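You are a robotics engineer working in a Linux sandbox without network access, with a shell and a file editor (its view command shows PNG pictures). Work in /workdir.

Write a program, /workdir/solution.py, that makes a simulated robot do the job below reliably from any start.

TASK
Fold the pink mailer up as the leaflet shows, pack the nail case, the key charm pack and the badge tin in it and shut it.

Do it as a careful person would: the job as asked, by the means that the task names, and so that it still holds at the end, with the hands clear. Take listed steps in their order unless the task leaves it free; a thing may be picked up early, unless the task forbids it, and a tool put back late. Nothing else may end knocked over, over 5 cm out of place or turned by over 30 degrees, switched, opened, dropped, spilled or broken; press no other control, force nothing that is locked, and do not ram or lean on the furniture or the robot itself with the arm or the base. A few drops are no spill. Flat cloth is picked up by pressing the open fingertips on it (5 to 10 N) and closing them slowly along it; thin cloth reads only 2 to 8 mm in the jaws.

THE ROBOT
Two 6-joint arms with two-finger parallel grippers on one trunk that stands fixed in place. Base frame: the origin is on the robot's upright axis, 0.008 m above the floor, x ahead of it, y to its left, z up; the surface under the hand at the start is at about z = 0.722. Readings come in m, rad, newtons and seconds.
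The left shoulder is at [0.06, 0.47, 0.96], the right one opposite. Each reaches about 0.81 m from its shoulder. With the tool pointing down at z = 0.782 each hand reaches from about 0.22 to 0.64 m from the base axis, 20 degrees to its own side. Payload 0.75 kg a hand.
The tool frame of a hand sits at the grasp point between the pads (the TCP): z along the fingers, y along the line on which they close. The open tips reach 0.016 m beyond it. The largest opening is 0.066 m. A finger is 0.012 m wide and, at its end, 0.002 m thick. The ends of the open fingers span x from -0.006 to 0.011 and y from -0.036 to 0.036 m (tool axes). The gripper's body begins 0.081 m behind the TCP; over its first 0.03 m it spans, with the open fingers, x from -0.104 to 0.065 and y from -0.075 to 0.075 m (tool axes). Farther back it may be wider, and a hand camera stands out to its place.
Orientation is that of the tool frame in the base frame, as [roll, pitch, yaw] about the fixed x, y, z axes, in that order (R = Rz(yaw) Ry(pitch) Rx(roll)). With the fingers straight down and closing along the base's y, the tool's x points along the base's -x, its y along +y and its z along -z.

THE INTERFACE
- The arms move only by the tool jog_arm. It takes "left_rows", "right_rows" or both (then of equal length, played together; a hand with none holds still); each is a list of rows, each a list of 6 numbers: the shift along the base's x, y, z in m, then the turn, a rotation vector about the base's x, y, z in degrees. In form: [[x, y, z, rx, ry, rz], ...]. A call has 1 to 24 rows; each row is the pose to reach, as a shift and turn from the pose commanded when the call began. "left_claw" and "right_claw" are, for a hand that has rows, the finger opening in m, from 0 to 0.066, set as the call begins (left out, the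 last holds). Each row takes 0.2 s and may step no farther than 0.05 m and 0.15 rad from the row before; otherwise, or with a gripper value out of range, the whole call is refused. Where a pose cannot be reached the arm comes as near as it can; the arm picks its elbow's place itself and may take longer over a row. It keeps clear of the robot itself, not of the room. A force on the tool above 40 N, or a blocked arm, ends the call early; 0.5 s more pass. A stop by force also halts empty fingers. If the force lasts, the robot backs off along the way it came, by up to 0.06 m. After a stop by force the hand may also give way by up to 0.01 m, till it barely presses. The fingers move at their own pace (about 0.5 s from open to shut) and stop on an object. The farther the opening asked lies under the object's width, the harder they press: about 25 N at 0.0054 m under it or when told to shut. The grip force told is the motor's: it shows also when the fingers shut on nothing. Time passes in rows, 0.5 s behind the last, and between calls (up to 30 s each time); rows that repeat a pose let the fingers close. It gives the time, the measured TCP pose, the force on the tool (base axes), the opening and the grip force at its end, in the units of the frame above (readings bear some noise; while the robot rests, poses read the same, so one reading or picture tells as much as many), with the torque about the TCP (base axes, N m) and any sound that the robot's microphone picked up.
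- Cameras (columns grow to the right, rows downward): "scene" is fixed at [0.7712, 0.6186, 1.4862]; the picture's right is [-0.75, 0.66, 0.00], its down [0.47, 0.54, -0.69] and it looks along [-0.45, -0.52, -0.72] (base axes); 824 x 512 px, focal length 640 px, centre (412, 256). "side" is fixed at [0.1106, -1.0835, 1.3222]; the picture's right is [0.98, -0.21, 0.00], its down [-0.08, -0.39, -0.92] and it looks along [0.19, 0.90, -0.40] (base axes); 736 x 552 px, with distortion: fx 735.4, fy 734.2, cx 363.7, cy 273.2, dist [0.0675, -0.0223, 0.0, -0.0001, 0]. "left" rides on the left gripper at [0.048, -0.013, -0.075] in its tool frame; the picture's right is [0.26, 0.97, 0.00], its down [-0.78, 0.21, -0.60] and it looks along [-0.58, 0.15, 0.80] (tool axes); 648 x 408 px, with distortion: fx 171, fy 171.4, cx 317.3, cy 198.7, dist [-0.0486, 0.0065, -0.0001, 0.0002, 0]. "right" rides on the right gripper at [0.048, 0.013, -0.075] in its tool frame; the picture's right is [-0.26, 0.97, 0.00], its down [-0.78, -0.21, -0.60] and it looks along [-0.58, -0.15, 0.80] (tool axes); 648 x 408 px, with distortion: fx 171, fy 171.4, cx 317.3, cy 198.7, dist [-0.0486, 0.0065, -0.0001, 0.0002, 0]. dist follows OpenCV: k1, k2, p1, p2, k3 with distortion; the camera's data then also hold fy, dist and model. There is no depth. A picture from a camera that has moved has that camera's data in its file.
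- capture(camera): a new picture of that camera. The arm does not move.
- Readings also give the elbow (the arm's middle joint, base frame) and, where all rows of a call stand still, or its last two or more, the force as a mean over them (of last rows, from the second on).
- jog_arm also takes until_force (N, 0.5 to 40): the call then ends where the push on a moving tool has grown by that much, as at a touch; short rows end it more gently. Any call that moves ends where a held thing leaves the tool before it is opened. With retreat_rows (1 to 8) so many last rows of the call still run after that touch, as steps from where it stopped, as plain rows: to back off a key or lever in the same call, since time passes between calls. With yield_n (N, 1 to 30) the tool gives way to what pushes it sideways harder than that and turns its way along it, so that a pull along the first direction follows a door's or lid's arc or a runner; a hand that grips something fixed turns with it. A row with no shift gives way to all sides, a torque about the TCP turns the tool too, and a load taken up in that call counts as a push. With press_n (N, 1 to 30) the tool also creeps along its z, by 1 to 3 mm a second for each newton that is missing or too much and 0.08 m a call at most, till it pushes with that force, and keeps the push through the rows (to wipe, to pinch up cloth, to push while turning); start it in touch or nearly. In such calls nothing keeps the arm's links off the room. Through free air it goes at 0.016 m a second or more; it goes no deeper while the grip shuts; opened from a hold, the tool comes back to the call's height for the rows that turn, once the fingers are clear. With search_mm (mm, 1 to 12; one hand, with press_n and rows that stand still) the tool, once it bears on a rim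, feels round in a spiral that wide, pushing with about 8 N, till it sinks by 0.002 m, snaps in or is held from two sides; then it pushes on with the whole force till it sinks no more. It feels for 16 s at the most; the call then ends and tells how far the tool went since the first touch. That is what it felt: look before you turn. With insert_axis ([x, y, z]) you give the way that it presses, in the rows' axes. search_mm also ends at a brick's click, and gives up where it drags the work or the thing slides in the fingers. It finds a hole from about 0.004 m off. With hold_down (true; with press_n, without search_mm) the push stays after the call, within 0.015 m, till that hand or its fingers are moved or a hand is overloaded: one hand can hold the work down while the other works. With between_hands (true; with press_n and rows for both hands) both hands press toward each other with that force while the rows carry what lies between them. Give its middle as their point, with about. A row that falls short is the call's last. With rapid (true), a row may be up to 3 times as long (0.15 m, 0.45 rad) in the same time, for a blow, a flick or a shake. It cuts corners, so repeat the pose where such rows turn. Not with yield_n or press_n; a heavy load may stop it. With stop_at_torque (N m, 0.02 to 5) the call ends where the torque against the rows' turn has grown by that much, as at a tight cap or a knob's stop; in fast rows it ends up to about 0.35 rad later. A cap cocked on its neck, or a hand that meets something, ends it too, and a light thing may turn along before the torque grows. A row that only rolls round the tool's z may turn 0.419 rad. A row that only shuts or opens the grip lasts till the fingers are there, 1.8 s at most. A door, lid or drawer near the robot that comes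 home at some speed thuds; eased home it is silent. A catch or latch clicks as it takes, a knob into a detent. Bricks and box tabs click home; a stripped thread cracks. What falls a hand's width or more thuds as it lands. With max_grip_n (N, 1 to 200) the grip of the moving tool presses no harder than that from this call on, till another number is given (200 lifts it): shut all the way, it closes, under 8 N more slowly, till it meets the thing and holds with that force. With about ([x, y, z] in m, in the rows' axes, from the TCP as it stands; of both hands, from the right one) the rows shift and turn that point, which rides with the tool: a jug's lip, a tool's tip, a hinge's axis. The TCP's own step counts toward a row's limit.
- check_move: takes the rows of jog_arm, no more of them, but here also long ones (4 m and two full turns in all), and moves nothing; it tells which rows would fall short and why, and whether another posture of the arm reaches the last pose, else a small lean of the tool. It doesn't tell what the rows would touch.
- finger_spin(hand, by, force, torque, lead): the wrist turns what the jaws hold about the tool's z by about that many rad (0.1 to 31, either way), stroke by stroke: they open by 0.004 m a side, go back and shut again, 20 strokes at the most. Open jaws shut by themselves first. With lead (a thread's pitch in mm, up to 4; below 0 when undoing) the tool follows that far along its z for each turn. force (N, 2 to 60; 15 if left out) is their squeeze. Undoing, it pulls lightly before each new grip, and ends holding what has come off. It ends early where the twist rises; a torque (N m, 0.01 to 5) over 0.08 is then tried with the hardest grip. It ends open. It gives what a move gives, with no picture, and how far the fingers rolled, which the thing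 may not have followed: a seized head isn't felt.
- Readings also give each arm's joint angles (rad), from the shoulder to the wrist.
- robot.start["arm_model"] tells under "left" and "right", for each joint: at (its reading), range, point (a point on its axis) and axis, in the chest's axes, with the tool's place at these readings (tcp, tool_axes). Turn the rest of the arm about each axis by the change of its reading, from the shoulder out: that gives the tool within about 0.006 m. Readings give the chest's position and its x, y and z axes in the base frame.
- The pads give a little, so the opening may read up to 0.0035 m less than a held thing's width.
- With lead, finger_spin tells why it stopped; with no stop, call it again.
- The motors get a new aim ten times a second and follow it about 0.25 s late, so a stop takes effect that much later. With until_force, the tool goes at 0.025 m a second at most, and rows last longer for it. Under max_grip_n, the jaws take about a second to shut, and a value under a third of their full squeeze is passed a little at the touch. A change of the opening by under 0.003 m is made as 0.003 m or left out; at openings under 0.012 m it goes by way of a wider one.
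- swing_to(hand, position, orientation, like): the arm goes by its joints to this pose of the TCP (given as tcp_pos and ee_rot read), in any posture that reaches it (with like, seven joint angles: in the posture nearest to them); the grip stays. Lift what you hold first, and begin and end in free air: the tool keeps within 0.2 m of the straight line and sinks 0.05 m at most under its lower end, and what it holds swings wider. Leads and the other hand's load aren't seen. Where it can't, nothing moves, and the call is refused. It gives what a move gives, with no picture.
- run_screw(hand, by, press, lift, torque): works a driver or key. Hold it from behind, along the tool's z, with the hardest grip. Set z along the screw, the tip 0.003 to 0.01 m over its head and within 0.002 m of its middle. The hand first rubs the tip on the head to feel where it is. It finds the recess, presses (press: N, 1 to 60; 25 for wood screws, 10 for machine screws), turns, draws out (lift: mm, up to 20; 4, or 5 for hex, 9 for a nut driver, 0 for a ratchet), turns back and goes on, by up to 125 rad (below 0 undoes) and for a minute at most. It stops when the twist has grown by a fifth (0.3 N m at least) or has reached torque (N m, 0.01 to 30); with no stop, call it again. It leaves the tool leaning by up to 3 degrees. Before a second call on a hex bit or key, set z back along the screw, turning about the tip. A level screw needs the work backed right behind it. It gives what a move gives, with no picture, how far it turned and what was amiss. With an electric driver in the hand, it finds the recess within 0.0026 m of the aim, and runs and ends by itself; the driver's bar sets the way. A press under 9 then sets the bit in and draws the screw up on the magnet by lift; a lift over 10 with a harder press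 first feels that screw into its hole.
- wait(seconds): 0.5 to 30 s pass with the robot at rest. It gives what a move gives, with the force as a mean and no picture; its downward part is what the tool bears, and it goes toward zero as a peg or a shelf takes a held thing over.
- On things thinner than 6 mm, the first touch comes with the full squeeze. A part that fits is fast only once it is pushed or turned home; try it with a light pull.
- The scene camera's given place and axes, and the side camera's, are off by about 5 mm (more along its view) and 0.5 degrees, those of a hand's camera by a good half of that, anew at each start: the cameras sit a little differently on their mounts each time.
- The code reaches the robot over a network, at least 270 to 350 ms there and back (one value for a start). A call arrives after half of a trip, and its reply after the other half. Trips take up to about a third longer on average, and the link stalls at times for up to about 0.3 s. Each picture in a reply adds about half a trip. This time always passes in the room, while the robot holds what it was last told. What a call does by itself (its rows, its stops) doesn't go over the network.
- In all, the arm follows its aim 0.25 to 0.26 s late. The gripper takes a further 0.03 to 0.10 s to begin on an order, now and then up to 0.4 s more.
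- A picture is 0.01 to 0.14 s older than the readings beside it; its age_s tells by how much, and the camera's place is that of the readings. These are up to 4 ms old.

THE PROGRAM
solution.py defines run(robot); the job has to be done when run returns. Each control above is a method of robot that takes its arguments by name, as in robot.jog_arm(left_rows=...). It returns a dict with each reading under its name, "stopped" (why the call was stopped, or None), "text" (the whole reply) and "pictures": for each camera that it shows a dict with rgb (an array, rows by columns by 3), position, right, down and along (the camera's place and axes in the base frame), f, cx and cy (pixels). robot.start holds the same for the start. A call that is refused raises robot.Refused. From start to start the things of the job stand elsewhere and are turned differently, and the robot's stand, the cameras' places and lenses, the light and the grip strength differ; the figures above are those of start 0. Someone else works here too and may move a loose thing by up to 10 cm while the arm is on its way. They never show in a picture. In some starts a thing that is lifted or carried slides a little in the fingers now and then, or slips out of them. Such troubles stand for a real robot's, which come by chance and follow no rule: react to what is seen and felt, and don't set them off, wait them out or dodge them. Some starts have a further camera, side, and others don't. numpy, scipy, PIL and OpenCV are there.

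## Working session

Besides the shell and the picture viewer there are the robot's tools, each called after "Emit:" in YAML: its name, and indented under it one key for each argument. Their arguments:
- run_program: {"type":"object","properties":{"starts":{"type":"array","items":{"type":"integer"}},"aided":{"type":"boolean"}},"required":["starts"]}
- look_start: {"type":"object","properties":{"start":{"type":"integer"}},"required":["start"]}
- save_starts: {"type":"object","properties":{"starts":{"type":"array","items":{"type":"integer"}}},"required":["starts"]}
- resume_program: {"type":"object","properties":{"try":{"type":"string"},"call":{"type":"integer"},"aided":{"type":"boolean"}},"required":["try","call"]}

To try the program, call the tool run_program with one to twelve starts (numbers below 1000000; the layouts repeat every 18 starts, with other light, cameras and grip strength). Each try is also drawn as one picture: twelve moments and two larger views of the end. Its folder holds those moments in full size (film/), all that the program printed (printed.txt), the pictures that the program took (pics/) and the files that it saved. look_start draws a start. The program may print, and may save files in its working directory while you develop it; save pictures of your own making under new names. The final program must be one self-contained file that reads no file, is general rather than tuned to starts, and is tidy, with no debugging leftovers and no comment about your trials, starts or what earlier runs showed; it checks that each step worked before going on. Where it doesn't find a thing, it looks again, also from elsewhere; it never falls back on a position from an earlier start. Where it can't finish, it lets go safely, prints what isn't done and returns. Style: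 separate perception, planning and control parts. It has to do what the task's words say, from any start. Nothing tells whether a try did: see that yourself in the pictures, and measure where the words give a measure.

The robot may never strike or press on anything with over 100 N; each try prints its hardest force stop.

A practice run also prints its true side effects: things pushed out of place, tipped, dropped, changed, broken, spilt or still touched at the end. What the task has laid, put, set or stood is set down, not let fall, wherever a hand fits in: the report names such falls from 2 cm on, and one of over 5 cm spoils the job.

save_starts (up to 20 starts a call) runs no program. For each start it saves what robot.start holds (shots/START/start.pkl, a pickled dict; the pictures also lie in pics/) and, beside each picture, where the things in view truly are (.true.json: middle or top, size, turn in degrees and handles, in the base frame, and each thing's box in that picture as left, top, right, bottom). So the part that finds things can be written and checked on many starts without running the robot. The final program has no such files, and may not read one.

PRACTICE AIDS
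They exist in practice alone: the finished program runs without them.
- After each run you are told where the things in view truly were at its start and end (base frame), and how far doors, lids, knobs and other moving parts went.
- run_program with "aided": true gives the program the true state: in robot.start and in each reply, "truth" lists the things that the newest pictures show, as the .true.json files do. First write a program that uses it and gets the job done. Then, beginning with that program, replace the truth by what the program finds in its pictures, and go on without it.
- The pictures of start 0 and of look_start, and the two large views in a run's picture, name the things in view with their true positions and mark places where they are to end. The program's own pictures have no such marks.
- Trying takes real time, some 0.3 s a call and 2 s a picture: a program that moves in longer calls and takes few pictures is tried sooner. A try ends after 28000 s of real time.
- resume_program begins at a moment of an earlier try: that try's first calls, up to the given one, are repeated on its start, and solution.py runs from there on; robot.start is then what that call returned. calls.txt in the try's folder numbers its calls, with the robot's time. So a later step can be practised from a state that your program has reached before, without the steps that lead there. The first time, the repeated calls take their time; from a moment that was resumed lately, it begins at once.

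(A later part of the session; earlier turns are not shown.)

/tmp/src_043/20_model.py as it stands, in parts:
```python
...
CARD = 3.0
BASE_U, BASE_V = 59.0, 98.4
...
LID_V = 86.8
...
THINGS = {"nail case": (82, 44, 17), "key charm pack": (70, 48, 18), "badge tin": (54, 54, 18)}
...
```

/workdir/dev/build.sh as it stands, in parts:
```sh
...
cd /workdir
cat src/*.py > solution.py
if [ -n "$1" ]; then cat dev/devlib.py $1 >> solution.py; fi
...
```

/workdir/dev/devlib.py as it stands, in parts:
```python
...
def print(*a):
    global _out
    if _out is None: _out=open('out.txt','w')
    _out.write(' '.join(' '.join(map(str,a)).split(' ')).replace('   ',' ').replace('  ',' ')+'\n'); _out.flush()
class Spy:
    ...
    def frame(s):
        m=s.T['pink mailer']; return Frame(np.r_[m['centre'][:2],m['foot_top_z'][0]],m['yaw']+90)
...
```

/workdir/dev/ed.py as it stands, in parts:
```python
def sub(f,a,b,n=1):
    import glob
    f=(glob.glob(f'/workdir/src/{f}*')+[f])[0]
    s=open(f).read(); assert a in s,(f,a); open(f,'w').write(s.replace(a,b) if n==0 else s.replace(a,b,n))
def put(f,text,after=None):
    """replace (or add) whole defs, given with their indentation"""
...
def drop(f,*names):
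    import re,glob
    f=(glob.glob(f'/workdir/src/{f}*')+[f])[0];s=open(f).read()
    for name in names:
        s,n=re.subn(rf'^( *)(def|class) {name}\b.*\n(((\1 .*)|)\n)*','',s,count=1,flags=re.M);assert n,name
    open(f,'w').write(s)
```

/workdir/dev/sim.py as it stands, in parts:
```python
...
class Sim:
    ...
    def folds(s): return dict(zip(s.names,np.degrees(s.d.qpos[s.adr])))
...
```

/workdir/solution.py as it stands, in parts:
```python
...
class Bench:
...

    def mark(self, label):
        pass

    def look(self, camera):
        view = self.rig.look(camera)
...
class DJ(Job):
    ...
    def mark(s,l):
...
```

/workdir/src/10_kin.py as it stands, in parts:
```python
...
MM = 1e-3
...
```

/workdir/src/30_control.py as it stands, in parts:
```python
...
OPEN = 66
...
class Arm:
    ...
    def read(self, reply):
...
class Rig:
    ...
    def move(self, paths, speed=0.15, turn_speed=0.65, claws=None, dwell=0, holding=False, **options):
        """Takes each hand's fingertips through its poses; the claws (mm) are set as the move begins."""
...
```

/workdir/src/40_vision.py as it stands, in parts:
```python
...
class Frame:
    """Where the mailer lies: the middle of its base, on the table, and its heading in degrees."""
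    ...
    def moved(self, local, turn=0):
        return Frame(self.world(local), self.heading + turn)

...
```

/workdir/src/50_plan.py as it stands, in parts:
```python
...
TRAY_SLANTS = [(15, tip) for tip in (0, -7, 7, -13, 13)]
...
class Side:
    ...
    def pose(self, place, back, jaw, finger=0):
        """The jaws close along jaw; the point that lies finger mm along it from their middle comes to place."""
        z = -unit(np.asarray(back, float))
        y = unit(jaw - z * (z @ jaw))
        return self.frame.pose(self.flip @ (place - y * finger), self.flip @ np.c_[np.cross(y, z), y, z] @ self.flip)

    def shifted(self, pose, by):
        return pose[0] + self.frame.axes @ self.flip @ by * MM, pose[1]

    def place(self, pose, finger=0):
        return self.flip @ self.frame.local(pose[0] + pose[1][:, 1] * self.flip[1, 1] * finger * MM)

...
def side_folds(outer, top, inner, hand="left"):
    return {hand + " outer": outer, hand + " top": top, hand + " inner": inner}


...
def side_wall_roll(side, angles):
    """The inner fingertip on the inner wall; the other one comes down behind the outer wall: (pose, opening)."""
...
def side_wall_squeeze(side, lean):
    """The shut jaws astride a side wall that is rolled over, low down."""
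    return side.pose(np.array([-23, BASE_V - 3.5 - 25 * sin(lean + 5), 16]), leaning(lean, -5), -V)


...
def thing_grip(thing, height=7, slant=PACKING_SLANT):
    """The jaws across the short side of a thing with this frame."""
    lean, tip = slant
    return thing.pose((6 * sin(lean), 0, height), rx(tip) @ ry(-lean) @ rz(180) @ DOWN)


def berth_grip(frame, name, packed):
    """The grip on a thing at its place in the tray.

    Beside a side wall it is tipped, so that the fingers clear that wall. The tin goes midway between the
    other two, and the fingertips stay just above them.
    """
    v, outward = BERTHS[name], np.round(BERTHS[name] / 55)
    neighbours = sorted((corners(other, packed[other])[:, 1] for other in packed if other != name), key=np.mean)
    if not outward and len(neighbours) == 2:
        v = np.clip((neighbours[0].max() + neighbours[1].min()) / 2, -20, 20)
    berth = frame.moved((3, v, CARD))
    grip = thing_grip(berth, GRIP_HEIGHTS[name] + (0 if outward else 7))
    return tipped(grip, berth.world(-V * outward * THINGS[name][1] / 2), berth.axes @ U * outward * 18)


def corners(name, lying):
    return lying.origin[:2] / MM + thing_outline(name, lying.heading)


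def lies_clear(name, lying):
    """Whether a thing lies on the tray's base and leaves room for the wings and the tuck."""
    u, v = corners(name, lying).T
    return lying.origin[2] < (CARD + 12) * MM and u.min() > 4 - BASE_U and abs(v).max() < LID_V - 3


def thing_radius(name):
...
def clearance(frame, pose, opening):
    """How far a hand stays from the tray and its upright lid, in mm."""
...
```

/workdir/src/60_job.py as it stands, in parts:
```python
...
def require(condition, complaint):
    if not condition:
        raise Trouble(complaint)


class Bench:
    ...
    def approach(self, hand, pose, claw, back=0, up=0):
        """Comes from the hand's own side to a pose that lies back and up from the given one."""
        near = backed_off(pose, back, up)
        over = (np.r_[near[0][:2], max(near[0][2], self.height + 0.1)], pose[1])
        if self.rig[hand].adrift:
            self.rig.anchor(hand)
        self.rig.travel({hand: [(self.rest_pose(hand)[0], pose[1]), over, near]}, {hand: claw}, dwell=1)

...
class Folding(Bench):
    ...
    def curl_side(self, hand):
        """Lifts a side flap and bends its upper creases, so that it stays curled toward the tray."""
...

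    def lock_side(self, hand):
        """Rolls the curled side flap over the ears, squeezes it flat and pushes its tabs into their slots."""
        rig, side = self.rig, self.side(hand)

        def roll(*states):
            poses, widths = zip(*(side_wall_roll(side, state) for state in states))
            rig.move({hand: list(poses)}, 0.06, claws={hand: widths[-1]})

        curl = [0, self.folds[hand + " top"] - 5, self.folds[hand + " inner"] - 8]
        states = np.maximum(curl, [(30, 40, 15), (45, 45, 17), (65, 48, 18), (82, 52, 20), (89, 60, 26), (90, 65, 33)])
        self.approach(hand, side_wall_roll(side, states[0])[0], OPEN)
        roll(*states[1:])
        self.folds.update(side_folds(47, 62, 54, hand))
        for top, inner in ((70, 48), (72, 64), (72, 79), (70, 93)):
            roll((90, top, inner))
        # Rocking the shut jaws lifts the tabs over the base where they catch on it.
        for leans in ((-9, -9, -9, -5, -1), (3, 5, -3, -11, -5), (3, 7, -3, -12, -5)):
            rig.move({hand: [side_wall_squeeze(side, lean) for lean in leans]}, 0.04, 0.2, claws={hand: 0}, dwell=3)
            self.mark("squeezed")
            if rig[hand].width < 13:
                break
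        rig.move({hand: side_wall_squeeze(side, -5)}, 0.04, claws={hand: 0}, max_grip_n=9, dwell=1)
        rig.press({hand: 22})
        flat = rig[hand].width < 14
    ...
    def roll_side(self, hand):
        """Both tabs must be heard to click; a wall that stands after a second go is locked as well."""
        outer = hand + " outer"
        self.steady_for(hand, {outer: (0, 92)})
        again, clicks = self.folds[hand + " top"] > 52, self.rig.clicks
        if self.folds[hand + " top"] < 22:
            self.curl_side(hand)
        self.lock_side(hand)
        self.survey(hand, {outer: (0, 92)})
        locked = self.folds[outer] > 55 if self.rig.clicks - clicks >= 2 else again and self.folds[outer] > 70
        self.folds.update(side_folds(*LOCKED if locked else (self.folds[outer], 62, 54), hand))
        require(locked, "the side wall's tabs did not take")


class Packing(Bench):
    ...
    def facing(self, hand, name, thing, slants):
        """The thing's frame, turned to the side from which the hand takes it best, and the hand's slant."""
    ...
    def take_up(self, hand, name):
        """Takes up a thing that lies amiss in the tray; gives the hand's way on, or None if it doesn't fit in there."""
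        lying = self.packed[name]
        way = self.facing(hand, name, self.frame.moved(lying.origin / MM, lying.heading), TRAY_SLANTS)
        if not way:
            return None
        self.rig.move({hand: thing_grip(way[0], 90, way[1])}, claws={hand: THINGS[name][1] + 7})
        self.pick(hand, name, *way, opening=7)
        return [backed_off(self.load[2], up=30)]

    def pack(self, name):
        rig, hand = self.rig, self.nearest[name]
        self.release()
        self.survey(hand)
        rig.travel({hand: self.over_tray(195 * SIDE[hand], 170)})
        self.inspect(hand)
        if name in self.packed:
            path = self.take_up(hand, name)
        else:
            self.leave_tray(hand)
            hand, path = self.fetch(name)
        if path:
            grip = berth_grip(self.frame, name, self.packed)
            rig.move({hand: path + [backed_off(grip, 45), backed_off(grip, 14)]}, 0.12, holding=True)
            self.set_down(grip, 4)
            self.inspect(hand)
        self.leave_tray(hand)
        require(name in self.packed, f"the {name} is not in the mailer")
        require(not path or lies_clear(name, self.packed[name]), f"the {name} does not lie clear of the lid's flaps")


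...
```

```bash
cd /workdir && cat src/20_model.py | head -125; cat dev/ed.py; cat dev/s; cat /tmp/d2.py /tmp/d3.py dev/d1.py | head -120
```

```text
# ----------------------------------------------------------------------------
# The mailer: a tree of flat panels. Its frame has u toward the lid, v to the
# left and z up from the table; lengths are in mm and angles in degrees.
# ----------------------------------------------------------------------------

CARD = 3.0
BASE_U, BASE_V = 59.0, 98.4
WALL = 63.0
EAR_V = 95.0
INNER_V = BASE_V + WALL + 7
LID_V = 86.8
LID_U = BASE_U + WALL
TUCK_U = 236.4
THINGS = {"nail case": (82, 44, 17), "key charm pack": (70, 48, 18), "badge tin": (54, 54, 18)}


def mirrored(half):
    """An outline that is symmetric in v, from its left half."""
    return list(half) + [(u, -v) for u, v in reversed(half)]


def mailer_panels():
    """name -> (parent, a point of the crease, its axis, outline in the flat blank)."""
    panels = {
        "base": (None, (0, 0), (0, 0), mirrored([(BASE_U, BASE_V), (-BASE_U, BASE_V)])),
        "front": ("base", (-BASE_U, 0), (0, 1),
                  mirrored([(-BASE_U, EAR_V), (-LID_U, EAR_V), (-LID_U, 10.5), (-114.6, 7.4), (-111.7, 2)])),
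        "back": ("base", (BASE_U, 0), (0, -1), mirrored([(LID_U, EAR_V), (BASE_U, EAR_V)])),
        "lid": ("back", (LID_U, 0), (0, -1), mirrored([(TUCK_U, LID_V), (LID_U, LID_V)])),
        "tuck": ("lid", (TUCK_U, 0), (0, -1),
                 mirrored([(293, 64), (291.6, 71), (287.5, 77.5), (281, 82), (274, 83.8), (TUCK_U, 83.8)])),
    }
    ear = [(62, EAR_V), (119.5, EAR_V), (117, 124), (103, 149.5), (66, 149.5), (62.5, 146)]
    wing = [(124, LID_V), (228.5, LID_V), (210, 141), (171.5, 141), (152, 128), (134, 111), (129.5, 104), (125.5, 95)]
    for hand, s in SIDE.items():
        def own(points, flip=1, s=s):
            return [(u * flip, v * s) for u, v in points][::s * flip]
        outer, top = BASE_V + WALL, INNER_V
        panels.update({
            hand + " front ear": ("front", (0, s * EAR_V), (s, 0), own(ear, -1)),
            hand + " back ear": ("back", (0, s * EAR_V), (s, 0), own(ear)),
            hand + " wing": ("lid", (0, s * LID_V), (s, 0), own(wing)),
            hand + " outer": ("base", (0, s * BASE_V), (s, 0),
                              own([(-60.4, BASE_V), (60.4, BASE_V), (60.4, outer), (-60.4, outer)])),
            hand + " top": (hand + " outer", (0, s * outer), (s, 0),
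                            own([(-56.5, outer), (56.5, outer), (56.5, top), (-56.5, top)])),
            hand + " inner": (hand + " top", (0, s * top), (s, 0),
                              own([(-56.5, top), (56.5, top), (53.5, 229), (-53.5, 229)])),
        })
    return panels


PANELS = mailer_panels()


def panel_frames(folds):
    """name -> (R, t): takes a point of the flat blank (z from its mid-plane) to the mailer's frame."""
    frames = {"base": (np.eye(3), np.array([0, 0, CARD / 2]))}
    for name, (parent, point, axis, _) in PANELS.items():
        if parent:
            r, t = frames[parent]
            turn = rx(folds.get(name, 0) * axis[0]) if axis[0] else ry(folds.get(name, 0) * axis[1])
            crease = np.array([*point, 0.0])
            frames[name] = (r @ turn, t + r @ (crease - turn @ crease))
    return frames


def stacked_frames(folds):
    return [np.array(part) for part in zip(*panel_frames(folds).values())]


def rest_angle(bent):
    """Where a crease springs back to after it was bent so far."""
    return max(0.0, 0.55 * (bent - 8))


def rim_samples():
    """Points on the panels' rims in the flat blank: their places, outward normals and panel numbers."""
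    found = []
    for number, (_, _, _, outline) in enumerate(PANELS.values()):
        for a, b in zip(np.array(outline), np.roll(outline, -1, 0)):
            length = np.linalg.norm(b - a)
            along = (b - a) / length
            for p in a + along * np.arange(2.5, length - 2, 4)[:, None]:
                on_tab = abs(p[1]) > 228 and 17 < abs(p[0]) < 45
                if not on_tab:
                    found.append([*p, 0, along[1], -along[0], 0, number])
    found = np.array(found)
    return found[:, :3], found[:, 3:6], found[:, 6].astype(int)


def panel_map():
    """The flat blank as a picture of panel numbers, a cell to a mm, with the base's middle at MAP_MIDDLE."""
    cells = np.full((2 * MAP_MIDDLE + 1,) * 2, 255, np.uint8)
    for number, (_, _, _, outline) in enumerate(PANELS.values()):
        cv2.fillPoly(cells, [np.int32(np.round(outline) + MAP_MIDDLE)], number)
    return cells


def hangs_on(name, crease):
    return name is not None and (name == crease or hangs_on(PANELS[name][0], crease))


MAP_MIDDLE = 300
PANEL_MAP = panel_map()
CREASES = list(PANELS)[1:]
HANGS_ON = np.array([[hangs_on(name, crease) for crease in CREASES] for name in PANELS])
CREASE_POINTS = np.array([[*PANELS[name][1], 0] for name in CREASES], float)
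CREASE_AXES = np.array([[*PANELS[name][2], 0] for name in CREASES], float)
RIM_POINTS, RIM_NORMALS, RIM_PANELS = rim_samples()


def meets_card(frames, eye, rays):
    """Which of the rays from the eye meet the mailer; all in its frame."""
    r, t = frames
    start = np.einsum("pij,pi->pj", r, eye - t).astype(np.float32)[..., None]
    ways = r.transpose(0, 2, 1).astype(np.float32) @ rays.T.astype(np.float32)
    reach = -start[:, 2:] / np.where(ways[:, 2:] == 0, np.float32(1e-9), ways[:, 2:])
    cells = np.clip(start[:, :2] + ways[:, :2] * reach + (MAP_MIDDLE + 0.5), 0, 2 * MAP_MIDDLE).astype(int)
    return ((PANEL_MAP[cells[:, 1], cells[:, 0]] == np.arange(len(r))[:, None]) & (reach[:, 0] > 0)).any(0)


def sub(f,a,b,n=1):
    import glob
    f=(glob.glob(f'/workdir/src/{f}*')+[f])[0]
    s=open(f).read(); assert a in s,(f,a); open(f,'w').write(s.replace(a,b) if n==0 else s.replace(a,b,n))
def put(f,text,after=None):
    """replace (or add) whole defs, given with their indentation"""
    import re,glob
    f=(glob.glob(f'/workdir/src/{f}*')+[f])[0]
    text=text.strip('\n')+'\n';ind=re.match(' *',text).group()
    s=open(f).read()
    def span(name):
        m=re.search(rf'^{ind}(def|class) {name}\b.*\n((({ind} .*)|)\n)*',s,re.M)
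        return m and (m.start(),m.start()+len(m.group().rstrip('\n'))+1)
    for part in re.split(rf'^(?={ind}(?:def|class) )',text,flags=re.M)[1:]:
        name=re.match(r' *\w+ (\w+)',part).group(1);part=part.rstrip('\n')+'\n';sp=span(name);gap='\n' if ind else '\n\n'
        if sp: s=s[:sp[0]]+part+s[sp[1]:]
        else:
            e=span(after)[1] if after else len(s.rstrip('\n'))+1
            s=s[:e]+gap+part+s[e:]
        after=name
    open(f,'w').write(s)
def drop(f,*names):
    import re,glob
    f=(glob.glob(f'/workdir/src/{f}*')+[f])[0];s=open(f).read()
    for name in names:
        s,n=re.subn(rf'^( *)(def|class) {name}\b.*\n(((\1 .*)|)\n)*','',s,count=1,flags=re.M);assert n,name
    open(f,'w').write(s)
#!/bin/bash
# short summary of the newest run (or run $1)
cd /workdir; n=${1:-$(ls runs | tail -1 | cut -c1-3)}; for d in runs/${n}_*; do echo "== $d: $(grep '^STEP' $d/out.txt | tail -1 | sed -E 's/ (bw|fw|[lr](be|fe|ow|wt|iw))=[0-9-]+//g')"; grep -E '^(EXC|Could|LETGO)' $d/out.txt | sed 's/; the commanded pose is now the measured one//' | cut -c1-200; grep ITEMS $d/out.txt | tail -1 | sed -E 's/ seen [^;]*//g'; done
__name__='x'
exec(open('/tmp/d1.py').read())
for i in (2,7,17,3): print(i,dry(L[i],{},lambda j:j.square_blank(),z=.715))
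for z in (.712,.742):
  print('z',z)
  for x in (.325,.34,.35): print('back',x,dry((x,.01,0),{},lambda j:j.raise_back_wall(),z))
  for w,e in((20,20),(35,15),(50,10),(70,-5)): print('backretry',w,dry((.33 if w<60 else .41,.01,0),{'back':w,'left back ear':e},lambda j:j.raise_back_wall(),z), dry((.41,0,0),{'back':w,'left back ear':e},lambda j:j.raise_back_wall(),z))
  f={'back':83}
  print('front',dry((.41,0,0),f,lambda j:j.raise_front_wall(),z)); f['front']=78
  print('frontretry',dry((.41,0,0),{'back':83,'front':45},lambda j:j.raise_front_wall(),z))
  for h in HANDS: print('side',dry((.41,0,0),f,lambda j:j.start_side(h),z))
  f.update({'left inner':17,'right inner':17})
  for h in HANDS: print('ears',dry((.41,0,0),f,lambda j:j.fold_ears(h),z))
  for h in HANDS: print('roll',dry((.41,0,0),f,lambda j:j.roll_side(h),z))
  print('roll2',dry((.395,0,0),{**f,'right outer':90},lambda j:j.roll_side('left'),z))
  print('lockretry',dry((.395,0,0),{**f,'right outer':90,'left outer':45,'left top':62,'left inner':54},lambda j:j.roll_side('left'),z))
  f.update({'left outer':90,'right outer':90})
  def g(j,h): j.packed={'a':1};j.fold_lid_flaps(h)
  for h in HANDS: print('flaps',dry((.395,0,3),f,lambda j:g(j,h),z))
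  print('shut',dry((.395,0,0),{**f,'tuck':54},lambda j:j.shut(),z))
  for h in HANDS:
    for lk in LOOKOUTS:
      DryJob.look=lambda s,c:None
      r=dry((.395,0,0),f,lambda j:j.overlook(h,lk),z)
      if 'bad' in r: print('overlook',h,lk,r)
    def g(j): j.rig.travel({h:j.over_tray(195*SIDE[h],170)});j.rig.move({h:j.over_tray(0,105)});j.leave_tray(h);j.rig.travel({h:j.over_tray(215*SIDE[h],28)});j.rig.move({h:[j.over_tray(160*SIDE[h],76),j.over_tray(-28*SIDE[h],76)]})
    print('tray',dry((.395,0.005,3),f,g,z))
__name__='x'
exec(open('/tmp/d1.py').read())
for z in (.712,.745):
  print(z)
  for i,at in enumerate(L):
    r=dry(at,{},lambda j:j.square_blank(),z)
    if 'bad' in r or i in(14,): print(i,r)
  f={'back':83}
  print('back',dry((.33,.01,0),{},lambda j:j.raise_back_wall(),z))
  for at in ((.403,0,0),(.44,0,0),(.41,0,-4),(.33,.03,5),(.42,.1,10),(.42,-.1,-10),(.51,0,0)): print('front',at,dry(at,f,lambda j:j.raise_front_wall(),z))
  f['front']=78
  for at in ((.44,0,0),(.422,-.018,0)):print('side',dry(at,f,lambda j:j.start_side('left'),z))
  print('ears',dry((.44,0,0),f,lambda j:j.fold_ears('left'),z))
  f.update({'left outer':90,'right outer':90,'back':90})
  for l,t in((0,54),(30,50),(54,44),(74,48)): print('shut',l,dry((.41,0.05,0),{**f,'tuck':t,'lid':l},lambda j:j.shut(),z))
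exec(open('/workdir/dev/dry.py').read())
def require(c,m): pass
DryJob.feel=lambda s,*a,**k:None
_d=dry
def dry(at,folds,f,z=.722):
    def g(j): j.height=z; j.flat_station=j.station("left",np.clip(at[0]-.08,.325,.34),.01,0); f(j)
    return _d(at,folds,g,z=z)
L=[(.271,.04,27),(.37,.096,-17),(.249,-.12,-15),(.429,0,11),(.324,-.076,-16),(.304,-.131,1),(.29,.016,10),(.271,-.224,-5),(.322,.01,2),(.353,.04,-39),(.393,-.059,66),(.329,-.038,-2),(.333,.034,18),(.331,-.068,-27),(.346,-.045,77),(.375,-.093,-35),(.391,-.03,63),(.44,.213,81)]
if __name__=='__main__':
  for i,at in enumerate(L): print(i,dry(at,{},lambda j:j.square_blank(),z=.715))
```

```bash
cd /workdir && cat dev/dry.py | head -60; cat > /tmp/c1.py <<'E'
import glob
exec(''.join(open(f).read() for f in sorted(glob.glob('/workdir/src/*.py'))))
F=Frame((.395,0,.722),0)
for name,hs in (('nail case',(0,11,25,45,90)),('badge tin',(0,))):
 for h in hs:
  print(name,h)
  for v in (0,-20,-40,-55):
    row=[]
    for u in (-25,-18,-12,-6,0,3,8,14,20):
        fr=F.moved((u,v,3),h)
        best=max((min(clearance(F,thing_grip(fr,z,s),THINGS[name][1]+8) for z in (7,45,100)),s) for s in TRAY_SLANTS)
        b2=max((min(clearance(F,thing_grip(fr,z,(l,t)),THINGS[name][1]+8) for z in (7,45,100)),l) for l in (0,7,15,22) for t in (0,-7,7,-13,13))
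        row.append(f'{best[0]:3.0f}/{b2[0]:3.0f}@{b2[1]:2d}')
    print(v,*row)
E
python3 /tmp/c1.py
```

```text
# kinematic dry run: dry((x,y,heading),folds,lambda j:...) -> joint margins
exec(open('/workdir/dev/pre.py').read())
class Dry:
    class Refused(Exception): pass
    def __init__(s):
        s.q={h:inverse(h,np.array([.33,SIDE[h]*.33,.98]),DOWN) for h in HANDS};s.start=s.reply()
    def reply(s):
        r=dict(stopped=None,text='',time_s=0)
        for h,q in s.q.items():
            p,R=forward(h,q);r.update({h+'_joint angles':np.insert(q,2,0),h+'_tcp_pos':p,h+'_ee_rot':Rotation.from_matrix(R).as_euler('xyz'),h+'_grip_width':.066,h+'_finger_force':0,h+'_ft_force':np.zeros(3)})
        return r
    def wait(s,seconds): return s.reply()
    def swing_to(s,hand,position,orientation,like=None):
        if like: s.q[hand]=np.delete(like,2)*0+inverse(hand,*forward(hand,s.q[hand]),np.sign(like[5]))
        return s.reply()
class DryRig(Rig):
    def play(s,rows,options):
        s.t+=.2*max(map(len,rows.values()))+.85
        for h,own in rows.items():
            s.qs[h]+=[r[0] for r in own];s[h].aim,s[h].lean,s[h].command=own[-1];s[h].slack=False;s.robot.q[h]=own[-1][0]
        s.note(s.robot.reply());return ''
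class DryJob(Job):
    def survey(s,h,*a,**k): s.rig.travel({h:s.rest_pose(h)})
    def trim(s,*a,**k): pass
def dry(at,folds,f,z=.722):
    rig=DryRig(Dry());rig.qs={h:[] for h in HANDS};rig.t=0;j=DryJob(rig);j.frame=Frame((*at[:2],z),at[2]);j.folds.update(folds)
    try: f(j)
    except Trouble as e: return str(e)
    out=f't{rig.t:.0f}'
    for h,q in rig.qs.items():
        if q: q=np.degrees(q);out+=f' {h[0]}: sh<{q[:,1].max():.0f} el>{q[:,2].min():.0f} q4<{abs(q[:,3]).max():.0f} wr {abs(q[:,4]).min():.0f}..{abs(q[:,4]).max():.0f} q6<{abs(q[:,5]).max():.0f}'
    return out
_j=Arm.joints
def joints(s,p):
    r=_j(s,p);q=inverse(s.hand,p[0]-p[1]@TIP,p[1],s.bent);joints.last=joints.last[-1:]+[None if q is None else np.int32(np.degrees(q))]
    if r is None: joints.bad=joints.last[-1]
    return r
Arm.joints=joints;joints.last=[];joints.bad=0
_dry=dry
def dry(at,folds,f,**k):
    def g(j):
        joints.bad=0
        try: f(j)
        except Trouble as e:
            import traceback;raise Trouble(f"{e} bad {joints.bad} last {joints.last} {[x.name+':'+str(x.lineno) for x in traceback.extract_tb(e.__traceback__)][2:]}".replace('array','').replace(', dtype=int32',''))
    return _dry(at,folds,g,**k)
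nail case 0
0  -3/  2@ 0  -3/  9@ 0   1/  8@ 7   6/ 12@ 7  11/ 11@15  13/ 13@15  11/ 11@15   5/ 17@22  -1/ 11@22
-20  -3/  2@ 0  -3/  9@ 0   1/  8@ 7   6/ 12@ 7  11/ 11@15  13/ 13@15  11/ 11@15   5/ 15@22  -1/ 11@22
-40  -3/  2@ 0  -3/  9@ 0   0/  7@ 0   4/ 11@ 7  10/ 10@15  10/ 10@15  10/ 10@15   5/  7@22  -1/  7@22
-55  -3/  0@ 0  -3/  0@ 0  -1/  0@ 0  -1/  0@ 0  -1/  0@ 0  -1/  0@ 0  -1/  0@ 0  -1/  0@ 0  -1/  0@ 0
nail case 11
0  -3/ -0@ 0  -2/  5@ 0   2/  7@ 7   2/  6@ 7   8/  8@15   8/  8@15   7/  7@15   5/ 10@22  -1/  9@22
-20  -3/ -1@ 0  -3/  4@ 0  -1/  4@ 0   1/  6@ 7   2/  5@ 7   5/  5@15   7/  7@15   5/  5@15  -1/  9@22
-40  -3/ -3@ 7  -3/ -2@ 0  -2/  4@ 0  -2/  2@ 7  -2/  5@ 7  -1/  3@ 7   3/  3@15   3/  3@15  -1/  2@ 0
-55  -4/ -3@ 0  -2/ -2@15  -2/ -2@15  -2/ -2@15  -2/ -1@22  -2/ -1@22  -2/ -1@22  -2/ -1@22  -2/ -1@22
nail case 25
0  -3/ -2@ 0  -2/ -1@ 0  -1/  3@ 7   1/  1@15   2/  2@15   2/  2@15   1/  3@22   3/  3@22   2/  2@22
-20  -3/ -3@ 0  -2/ -2@ 0  -1/  1@ 0  -2/ -0@ 7  -1/ -0@ 7  -0/ -0@ 0   1/  1@15   3/  3@15   2/  2@15
-40  -4/ -3@ 0  -4/ -2@ 0  -3/ -2@ 0  -2/ -1@ 0  -1/ -1@ 0  -4/ -0@ 0  -4/  1@ 7  -3/ -1@ 7   1/  1@15
-55  -3/ -3@22  -3/ -3@ 7  -3/ -3@ 0  -3/ -3@ 0  -3/ -3@ 0  -3/ -3@ 0  -3/ -3@ 0  -3/ -3@ 0  -3/ -3@ 0
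nail case 45
0  -3/ -3@ 0  -3/ -3@15  -2/  0@ 0  -2/  0@ 7  -2/ -1@ 0  -1/ -1@ 0  -2/ -2@22  -2/  0@ 0  -2/ -1@22
-20  -3/ -3@ 0  -3/ -3@15  -2/  0@ 0  -2/ -1@ 0  -2/ -1@ 0  -1/ -1@ 0  -2/ -2@ 0  -2/  0@ 0  -2/ -1@ 7
-40  -3/ -3@15  -3/ -3@15  -4/ -2@ 0  -3/ -2@ 7  -2/ -1@ 0  -2/ -1@ 0  -2/ -2@ 0  -2/  0@ 0  -2/ -1@ 7
-55  -3/ -3@ 0  -3/ -3@ 0  -3/ -3@ 7  -3/ -3@ 0  -2/ -2@15  -2/ -2@15  -2/ -2@15  -2/ -2@15  -2/ -2@15
nail case 90
0  -3/ -2@ 0  -2/ -1@ 0  -2/  0@ 0  -2/ -0@ 0  -1/ -1@22  -2/ -0@ 0  -2/ -1@ 0  -2/ -1@ 0  -1/ -1@ 0
-20  -3/ -2@ 0  -2/ -1@ 0  -2/  0@ 0  -2/ -0@ 0  -1/ -1@22  -2/ -0@ 0  -2/ -1@ 0  -2/ -1@ 0  -1/ -1@ 0
-40  -3/ -2@ 0  -2/ -1@ 0  -2/  0@ 0  -2/ -0@ 0  -1/ -1@22  -2/ -0@ 0  -2/ -1@ 0  -2/ -1@ 0  -1/ -1@ 0
-55  -3/ -2@ 0  -3/ -1@ 0  -3/  0@ 0  -3/ -0@ 0  -3/ -1@ 7  -3/ -0@ 0  -3/ -1@ 0  -3/ -1@ 0  -3/ -1@ 0
badge tin 0
0  -3/  2@ 0  -3/  9@ 0   1/  8@ 7   6/ 12@ 7  11/ 11@15  13/ 13@15  11/ 11@15   5/ 17@22  -1/ 11@22
-20  -3/  2@ 0  -3/  9@ 0   1/  8@ 7   6/ 12@ 7  10/ 10@15  13/ 13@15  11/ 11@15   5/ 13@22  -1/ 11@22
-40  -3/  2@ 0  -3/  9@ 0  -0/  7@ 0   4/  8@ 7   5/  6@ 7   5/  5@15   5/  7@ 0   5/  5@15  -1/  6@ 7
-55  -3/ -3@ 0  -3/ -3@ 0  -3/ -3@ 0  -3/ -3@ 0  -3/ -3@ 0  -3/ -3@ 0  -3/ -3@ 0  -3/ -3@ 0  -3/ -3@ 0
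```

```bash
cd /workdir && cat > /tmp/p1.py <<'E'
exec(open('/workdir/dev/ed.py').read())
drop('50','place')
sub('50','''        return pose[0] + self.frame.axes @ self.flip @ by * MM, pose[1]

def backed''','''        return pose[0] + self.frame.axes @ self.flip @ by * MM, pose[1]


def backed''')
put('50','''
def off_middle(name, lying):
    """Where a thing in the tray is taken, from its middle, so that the hand clears the front wall and the lid."""
    length, width, _ = THINGS[name]
    axis, most = U if length == width else lying.axes @ U, 5 + (length - width) / 2
    return axis * axis[0] * np.clip(5 - lying.origin[0] / MM, -most, most)
''',after='thing_grip')
sub('50','''    berth = frame.moved((3, v, CARD))
''','''    berth = frame.moved((3 + (off_middle(name, packed[name])[0] / 3 if name in packed else 0), v, CARD))
''')
put('50','''
def lies_clear(name, lying):
    """Whether a thing in the tray leaves room for the wings and the tuck."""
    u, v = corners(name, lying).T
    return u.min() > 4 - BASE_U and abs(v).max() < LID_V - 3
''')
sub('60','''        way = self.facing(hand, name, self.frame.moved(lying.origin / MM, lying.heading), TRAY_SLANTS)
''','''        thing = self.frame.moved(lying.origin / MM + off_middle(name, lying), lying.heading)
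        way = self.facing(hand, name, thing, TRAY_SLANTS)
''')
sub('60','''        if name in self.packed:
            path = self.take_up(hand, name)''','''        again = name in self.packed
        if again:
            path = self.take_up(hand, name)''')
sub('60','''        require(not path or lies_clear(''','''        require(again or self.packed[name].origin[2] < (CARD + 12) * MM, f"the {name} does not lie on the base")
        require(not path or lies_clear(''')
s=open('/workdir/src/60_job.py').read()
a=s.index('    def lock_side');b=s.index('        # Rocking the shut')
s=s[:a]+'''    def roll_over(self, hand):
        """Rolls the curled side flap over the ears; the jaws end astride it."""
        side = self.side(hand)

        def roll(*states):
            poses, widths = zip(*(side_wall_roll(side, state) for state in states))
            self.rig.move({hand: list(poses)}, 0.06, claws={hand: widths[-1]})

        curl = [0, self.folds[hand + " top"] - 5, self.folds[hand + " inner"] - 8]
        states = np.maximum(curl, [(30, 40, 15), (45, 45, 17), (65, 48, 18), (82, 52, 20), (89, 60, 26), (90, 65, 33)])
        self.approach(hand, side_wall_roll(side, states[0])[0], OPEN)
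        roll(*states[1:])
        self.folds.update(side_folds(47, 62, 54, hand))
        for top, inner in ((70, 48), (72, 64), (72, 79), (70, 93)):
            roll((90, top, inner))

    def lock_side(self, hand):
        """Squeezes the side wall between the jaws flat and pushes its tabs into their slots."""
        rig, side = self.rig, self.side(hand)
'''+s[b:]
open('/workdir/src/60_job.py','w').write(s)
sub('60','''            self.curl_side(hand)
        self.lock_side(hand)
''','''            self.curl_side(hand)
        if again and self.folds[outer] > 66:
            self.approach(hand, side_wall_squeeze(self.side(hand), -5), OPEN, back=70)
            self.rig.move({hand: side_wall_squeeze(self.side(hand), -5)}, 0.06)
        else:
            self.roll_over(hand)
        self.lock_side(hand)
''')
E
python3 /tmp/p1.py && sed -n 36,50p src/50_plan.py && grep -n "\.place(" src/* ; awk '/STEP 10/{f=1} /STEP 12/{exit} f' runs/047_start66/out.txt | cut -c1-220
```

```text
    def __init__(self, frame, hand):
        self.frame = frame
        self.flip = np.diag([1.0, SIDE[hand], 1.0])

    def pose(self, place, back, jaw, finger=0):
        """The jaws close along jaw; the point that lies finger mm along it from their middle comes to place."""
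        z = -unit(np.asarray(back, float))
        y = unit(jaw - z * (z @ jaw))
        return self.frame.pose(self.flip @ (place - y * finger), self.flip @ np.c_[np.cross(y, z), y, z] @ self.flip)

    def shifted(self, pose, by):
        return pose[0] + self.frame.axes @ self.flip @ by * MM, pose[1]


def backed_off(pose, back=0, up=0):
STEP 10 fold the right ears in t646 (390,-5,-2) bw=86 fw=90 lbe=87 lfe=91 liw=17 rbe=86 rfe=90 riw=17 call 298
300 survey r [277.0, 0.98] d[ 6.2 -1.5 1.1] -0.9 (390,-5,-2) 
312 survey r [240.0, 0.95] d[ 5.8 -1.4 1.1] -1.3 (391,-4,-1) riw=20 row=47 rwt=30
PROVOKE lock 312
NOTE 317 ['stopped in row 1 (right hand): the held thing left the tool']
NOTE 319 ['stopped in row 1 (right hand): the held thing left the tool']
Could not roll the right side over and lock it: provoked lock.
LETGO 320 roll_side lock_side lock_side bad (392,-2,-1) rbe=90 riw=68 row=90 rwt=94
337 survey l [297.0, 0.98] d[ 4.5 -0.4 1.1] -0.8 ri:54/37 rt:61/55 (390,-2,-2) fw=77 rbe=86 riw=37 row=51 rwt=55
345 survey r [208.0, 0.93] d[ 5.3 -1.5 1.1] -0.2 (390,-2,-3) bw=84 fw=89
NOTE 347 ['stopped in row 10 (right hand): the force on the tool passed its limit at 40 N (the readings are from after the stop)']
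Could not roll the right side over and lock it: stopped in row 10 (right hand): the force on the tool passed its limit at 40 N (the readings are from after the stop); the commanded pose is now the measured one.
LETGO 347 roll_side lock_side lock_side roll move (392,0,-1) rbe=94 rfe=103 row=91
364 survey l [299.0, 0.98] d[ 5.5 -0.1 1.1] -0.6 ri:55/37 (391,-2,-2) fw=77 rbe=86 rfe=90 row=52
372 survey r [202.0, 0.95] d[ 5.1 -1.8 1.1] -0.9 (392,-2,-2) fw=89
NOTE 374 ['stopped in row 10 (right hand): the force on the tool passed its limit at 40 N (the readings are from after the stop)']
Could not roll the right side over and lock it: stopped in row 10 (right hand): the force on the tool passed its limit at 40 N (the readings are from after the stop); the commanded pose is now the measured one.
LETGO 374 roll_side lock_side lock_side roll move (394,0,-1) rbe=95 rfe=107 row=91
391 survey l [310.0, 0.97] d[5.2 0.1 1.1] -1.3 ri:56/37 (393,-1,-1) fw=77 rbe=86 rfe=90 row=52
400 survey r [190.0, 0.95] d[ 5.2 -0.9 1.1] -0.6 (390,-5,-2) fw=89
NOTE 406 ['stopped in row 1 (right hand): the held thing left the tool']
409 squeezed t882 (391,-2,-1) rbe=90 riw=110 row=90 rwt=70 | l w2 q25 F[-3 2 15] e[1 1 1] r w8 q20 F[ 8 11 0] e[3 0 5]
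NOTE 411 ['heard: click, click']
412 dragged down t886 (389,-4,-2) bw=87 riw=100 rwt=81 | l w2 q25 F[-2 1 13] e[0 0 0] r w9 q8 F[ 7 13 15] e[-4 0 -8]
423 survey r [247.0, 0.96] d[ 5.2 -2. 1.1] -1.2 (389,-4,-2) 
STEP 11 roll the right side over and lock it t904 (389,-4,-2) bw=88 fw=90 lbe=86 lfe=91 liw=17 rbe=90 rfe=90 riw=99 row=90 rwt=80 call 423
430 survey l [354.0, 0.97] d[ 5.1 -0. 1.1] -1.3 (389,-4,-2) 
432 survey r [312.0, 0.97] d[ 4.8 -2.7 1.1] -1.3 (389,-4,-2) 
441 survey l [302.0, 0.97] d[ 4.8 -0. 1.1] -0.7 (390,7,3) 
453 survey l [276.0, 0.95] d[4.2 0.4 1.1] -0.8 (390,6,3) lbe=90 liw=19 low=47 lwt=30
NOTE 459 ['stopped in row 1 (left hand): the held thing left the tool']
462 squeezed t990 (391,5,3) liw=107 low=90 lwt=69 | l w11 q16 F[ 4 -7 7] e[ 2 -2 11] r w2 q25 F[ 3 2 15] e[ 0 -1 1]
NOTE 464 ['heard: click, click']
465 dragged down t994 (389,7,3) liw=100 lwt=80 | l w10 q8 F[ 7 -12 15] e[-3 -1 -8] r w2 q25 F[ 2 2 15] e[-1 1 1]
476 survey l [317.0, 0.97] d[ 1.9 -0.2 1.1] -0.6 (389,7,3) 
```

```bash
cd /workdir && cat > /tmp/p2.py <<'E'
exec(open('/workdir/dev/ed.py').read())
put('60','''
    def roll_over(self, hand):
        """Rolls the curled side flap over the ears; the jaws end astride it."""
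        side = self.side(hand)
        curl = [0, self.folds[hand + " top"] - 5, self.folds[hand + " inner"] - 12]
        states = np.maximum(curl, [(30, 40, 15), (45, 45, 17), (65, 48, 18), (82, 52, 20), (89, 60, 26), (90, 65, 33)])
        path = [side_wall_roll(side, state)[0] for state in states]
        self.approach(hand, path[0], OPEN)
        self.rig.move({hand: path[1:]}, 0.06)
        self.folds.update(side_folds(47, 62, 54, hand))
        for top, inner in ((70, 48), (72, 64), (72, 79), (70, 93)):
            pose, width = side_wall_roll(side, (90, top, inner))
            self.rig.move({hand: pose}, 0.06, claws={hand: width})
''')
E
python3 /tmp/p2.py; cat > dev/final.sh <<'E'
#!/bin/bash
cd /workdir
python3 - <<'P'
import glob,re
s='\n\n\n'.join(open(f).read().strip('\n') for f in sorted(glob.glob('src/*.py')))+'\n'
s=s.replace('    def mark(self, label):\n        pass\n\n','')
s=re.sub(r'^ *self\.mark\(.*\n','',s,flags=re.M)
assert 'mark(' not in s
open('solution.py','w').write(s)
P
python3 -m py_compile solution.py; wc solution.py
E
chmod +x dev/final.sh; ls /tmp/d1.py && python3 /tmp/d2.py | grep -E 'bad|lockretry|roll|^z'; python3 -m pyflakes --version; cat src/10_kin.py
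```

```text
/tmp/d1.py
z 0.712
roll t91 l: sh<48 el>78 q4<81 wr 27..73 q6<156 r: sh<38 el>94 q4<26 wr 18..73 q6<138
roll t91 l: sh<38 el>94 q4<26 wr 18..73 q6<138 r: sh<48 el>78 q4<81 wr 27..73 q6<156
roll2 t91 l: sh<48 el>78 q4<81 wr 27..73 q6<156 r: sh<37 el>97 q4<26 wr 16..73 q6<140
lockretry t62 l: sh<48 el>78 q4<16 wr 29..73 q6<149 r: sh<37 el>97 q4<26 wr 16..73 q6<140
z 0.742
roll t91 l: sh<45 el>79 q4<77 wr 32..75 q6<153 r: sh<34 el>90 q4<23 wr 22..75 q6<138
roll t91 l: sh<34 el>90 q4<23 wr 22..75 q6<138 r: sh<45 el>79 q4<77 wr 32..75 q6<153
roll2 t90 l: sh<45 el>79 q4<77 wr 32..75 q6<153 r: sh<33 el>93 q4<23 wr 20..74 q6<141
lockretry t62 l: sh<45 el>79 q4<14 wr 33..75 q6<146 r: sh<33 el>93 q4<23 wr 20..74 q6<141
import collections
import contextlib
import copy
import itertools
import re

import cv2
import numpy as np
from scipy.optimize import least_squares
from scipy.spatial.transform import Rotation

# ----------------------------------------------------------------------------
# Geometry and arm kinematics
# ----------------------------------------------------------------------------

MM = 1e-3
HANDS = ("left", "right")
SIDE = {"left": 1, "right": -1}
U, V, UP = np.eye(3)
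DOWN = np.diag([-1.0, 1.0, -1.0])
TIP = np.array([0.0033, 0, 0.016])
UPPER_ARM = (0.05955, 0.3)
FOREARM = 0.3
WRIST_TO_TCP = 0.1997
JOINT_LOW = np.array([-3.05, -1.81, 0.035, -3.05, -1.83, -3.05])
JOINT_HIGH = np.array([3.05, 1.221, 3.10, 3.05, 2.19, 3.05])
HAND_CORNERS = np.array([(x, y * s, z) for s in (1, -1) for x, y, z in (
    (25, 75, -81), (25, 75, -105), (-25, 75, -81), (-25, 75, -105), (65, 25, -72), (65, 25, -105),
    (-104, 22, -98), (-114, 22, -120))]) * MM
PLATFORM_X, PLATFORM_Z = 0.179, 0.861


def sin(degrees):
    return np.sin(np.radians(degrees))


def cos(degrees):
    return np.cos(np.radians(degrees))


def rot(axis, angle):
    """Rotation matrix about the x (0), y (1) or z (2) axis; the angle is in rad."""
    c, s = np.cos(angle), np.sin(angle)
    if axis == 0:
        return np.array([[1, 0, 0], [0, c, -s], [0, s, c]])
    if axis == 1:
        return np.array([[c, 0, s], [0, 1, 0], [-s, 0, c]])
    return np.array([[c, -s, 0], [s, c, 0], [0, 0, 1]])


def rx(degrees):
    return rot(0, np.radians(degrees))


def ry(degrees):
    return rot(1, np.radians(degrees))


def rz(degrees):
    return rot(2, np.radians(degrees))


def exp_rot(vector):
    return cv2.Rodrigues(np.asarray(vector, float))[0]


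def log_rot(matrix):
    return Rotation.from_matrix(matrix).as_rotvec()


def shoulder(hand):
    return np.array([0.06, 0.47 * SIDE[hand], 0.96])


def chain(hand, q):
    """Places of shoulder, elbow, wrist and TCP, the six joint axes and the tool's axes."""
    r1 = rot(2, q[0])
    r2 = r1 @ rot(1, q[1])
    r3 = r2 @ rot(1, q[2])
    r4 = r3 @ rot(2, q[3])
    r5 = r4 @ rot(1, q[4])
    base = shoulder(hand)
    elbow = base + r2 @ [UPPER_ARM[0], 0, UPPER_ARM[1]]
    wrist = elbow + r3[:, 2] * FOREARM
    tcp = wrist + r5[:, 2] * WRIST_TO_TCP
    axes = np.array([r1[:, 2], r1[:, 1], r1[:, 1], r3[:, 2], r4[:, 1], r5[:, 2]])
    return np.array([base, elbow, wrist, tcp]), axes, r5 @ rot(2, q[5])


def forward(hand, q):
    points, _, tool = chain(hand, q)
    return points[3], tool


def meets_platform(hand, q):
    tcp, tool = forward(hand, q)
    corners = tcp + HAND_CORNERS @ tool.T
    return bool(np.any((corners[:, 0] < PLATFORM_X) & (corners[:, 2] < PLATFORM_Z)))


def jacobian(hand, q):
    points, axes, _ = chain(hand, q)
    return np.vstack([np.cross(axes, points[3] - points[[0, 0, 1, 2, 2, 2]]).T, axes.T])


def inverse(hand, tcp, tool, bent=1):
    """Joint angles for a TCP pose, elbow up and wrist bent forward (1) or back (-1); None beyond reach."""
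    wrist = tcp - tool[:, 2] * WRIST_TO_TCP - shoulder(hand)
    upper, bend = np.hypot(*UPPER_ARM), np.arctan2(*UPPER_ARM)
    span = np.linalg.norm(wrist)
    if not 0.05 < span < upper + FOREARM - 1e-4:
        return None
    q1 = np.arctan2(wrist[1], wrist[0])
    lift = np.arccos((upper ** 2 + span ** 2 - FOREARM ** 2) / (2 * upper * span))
    q2 = np.arctan2(np.hypot(wrist[0], wrist[1]), wrist[2]) - lift - bend
    q3 = np.pi + bend - np.arccos((upper ** 2 + FOREARM ** 2 - span ** 2) / (2 * upper * FOREARM))
    m = (rot(2, q1) @ rot(1, q2 + q3)).T @ tool
    return np.array([q1, q2, q3, np.arctan2(bent * m[1, 2], bent * m[0, 2]), bent * np.arccos(np.clip(m[2, 2], -1, 1)),
                     np.arctan2(bent * m[2, 1], -bent * m[2, 0])])
python3.13: No module named pyflakes
```

```bash
cd /workdir && dev/final.sh
```

```text
 2031 11883 96618 solution.py
```

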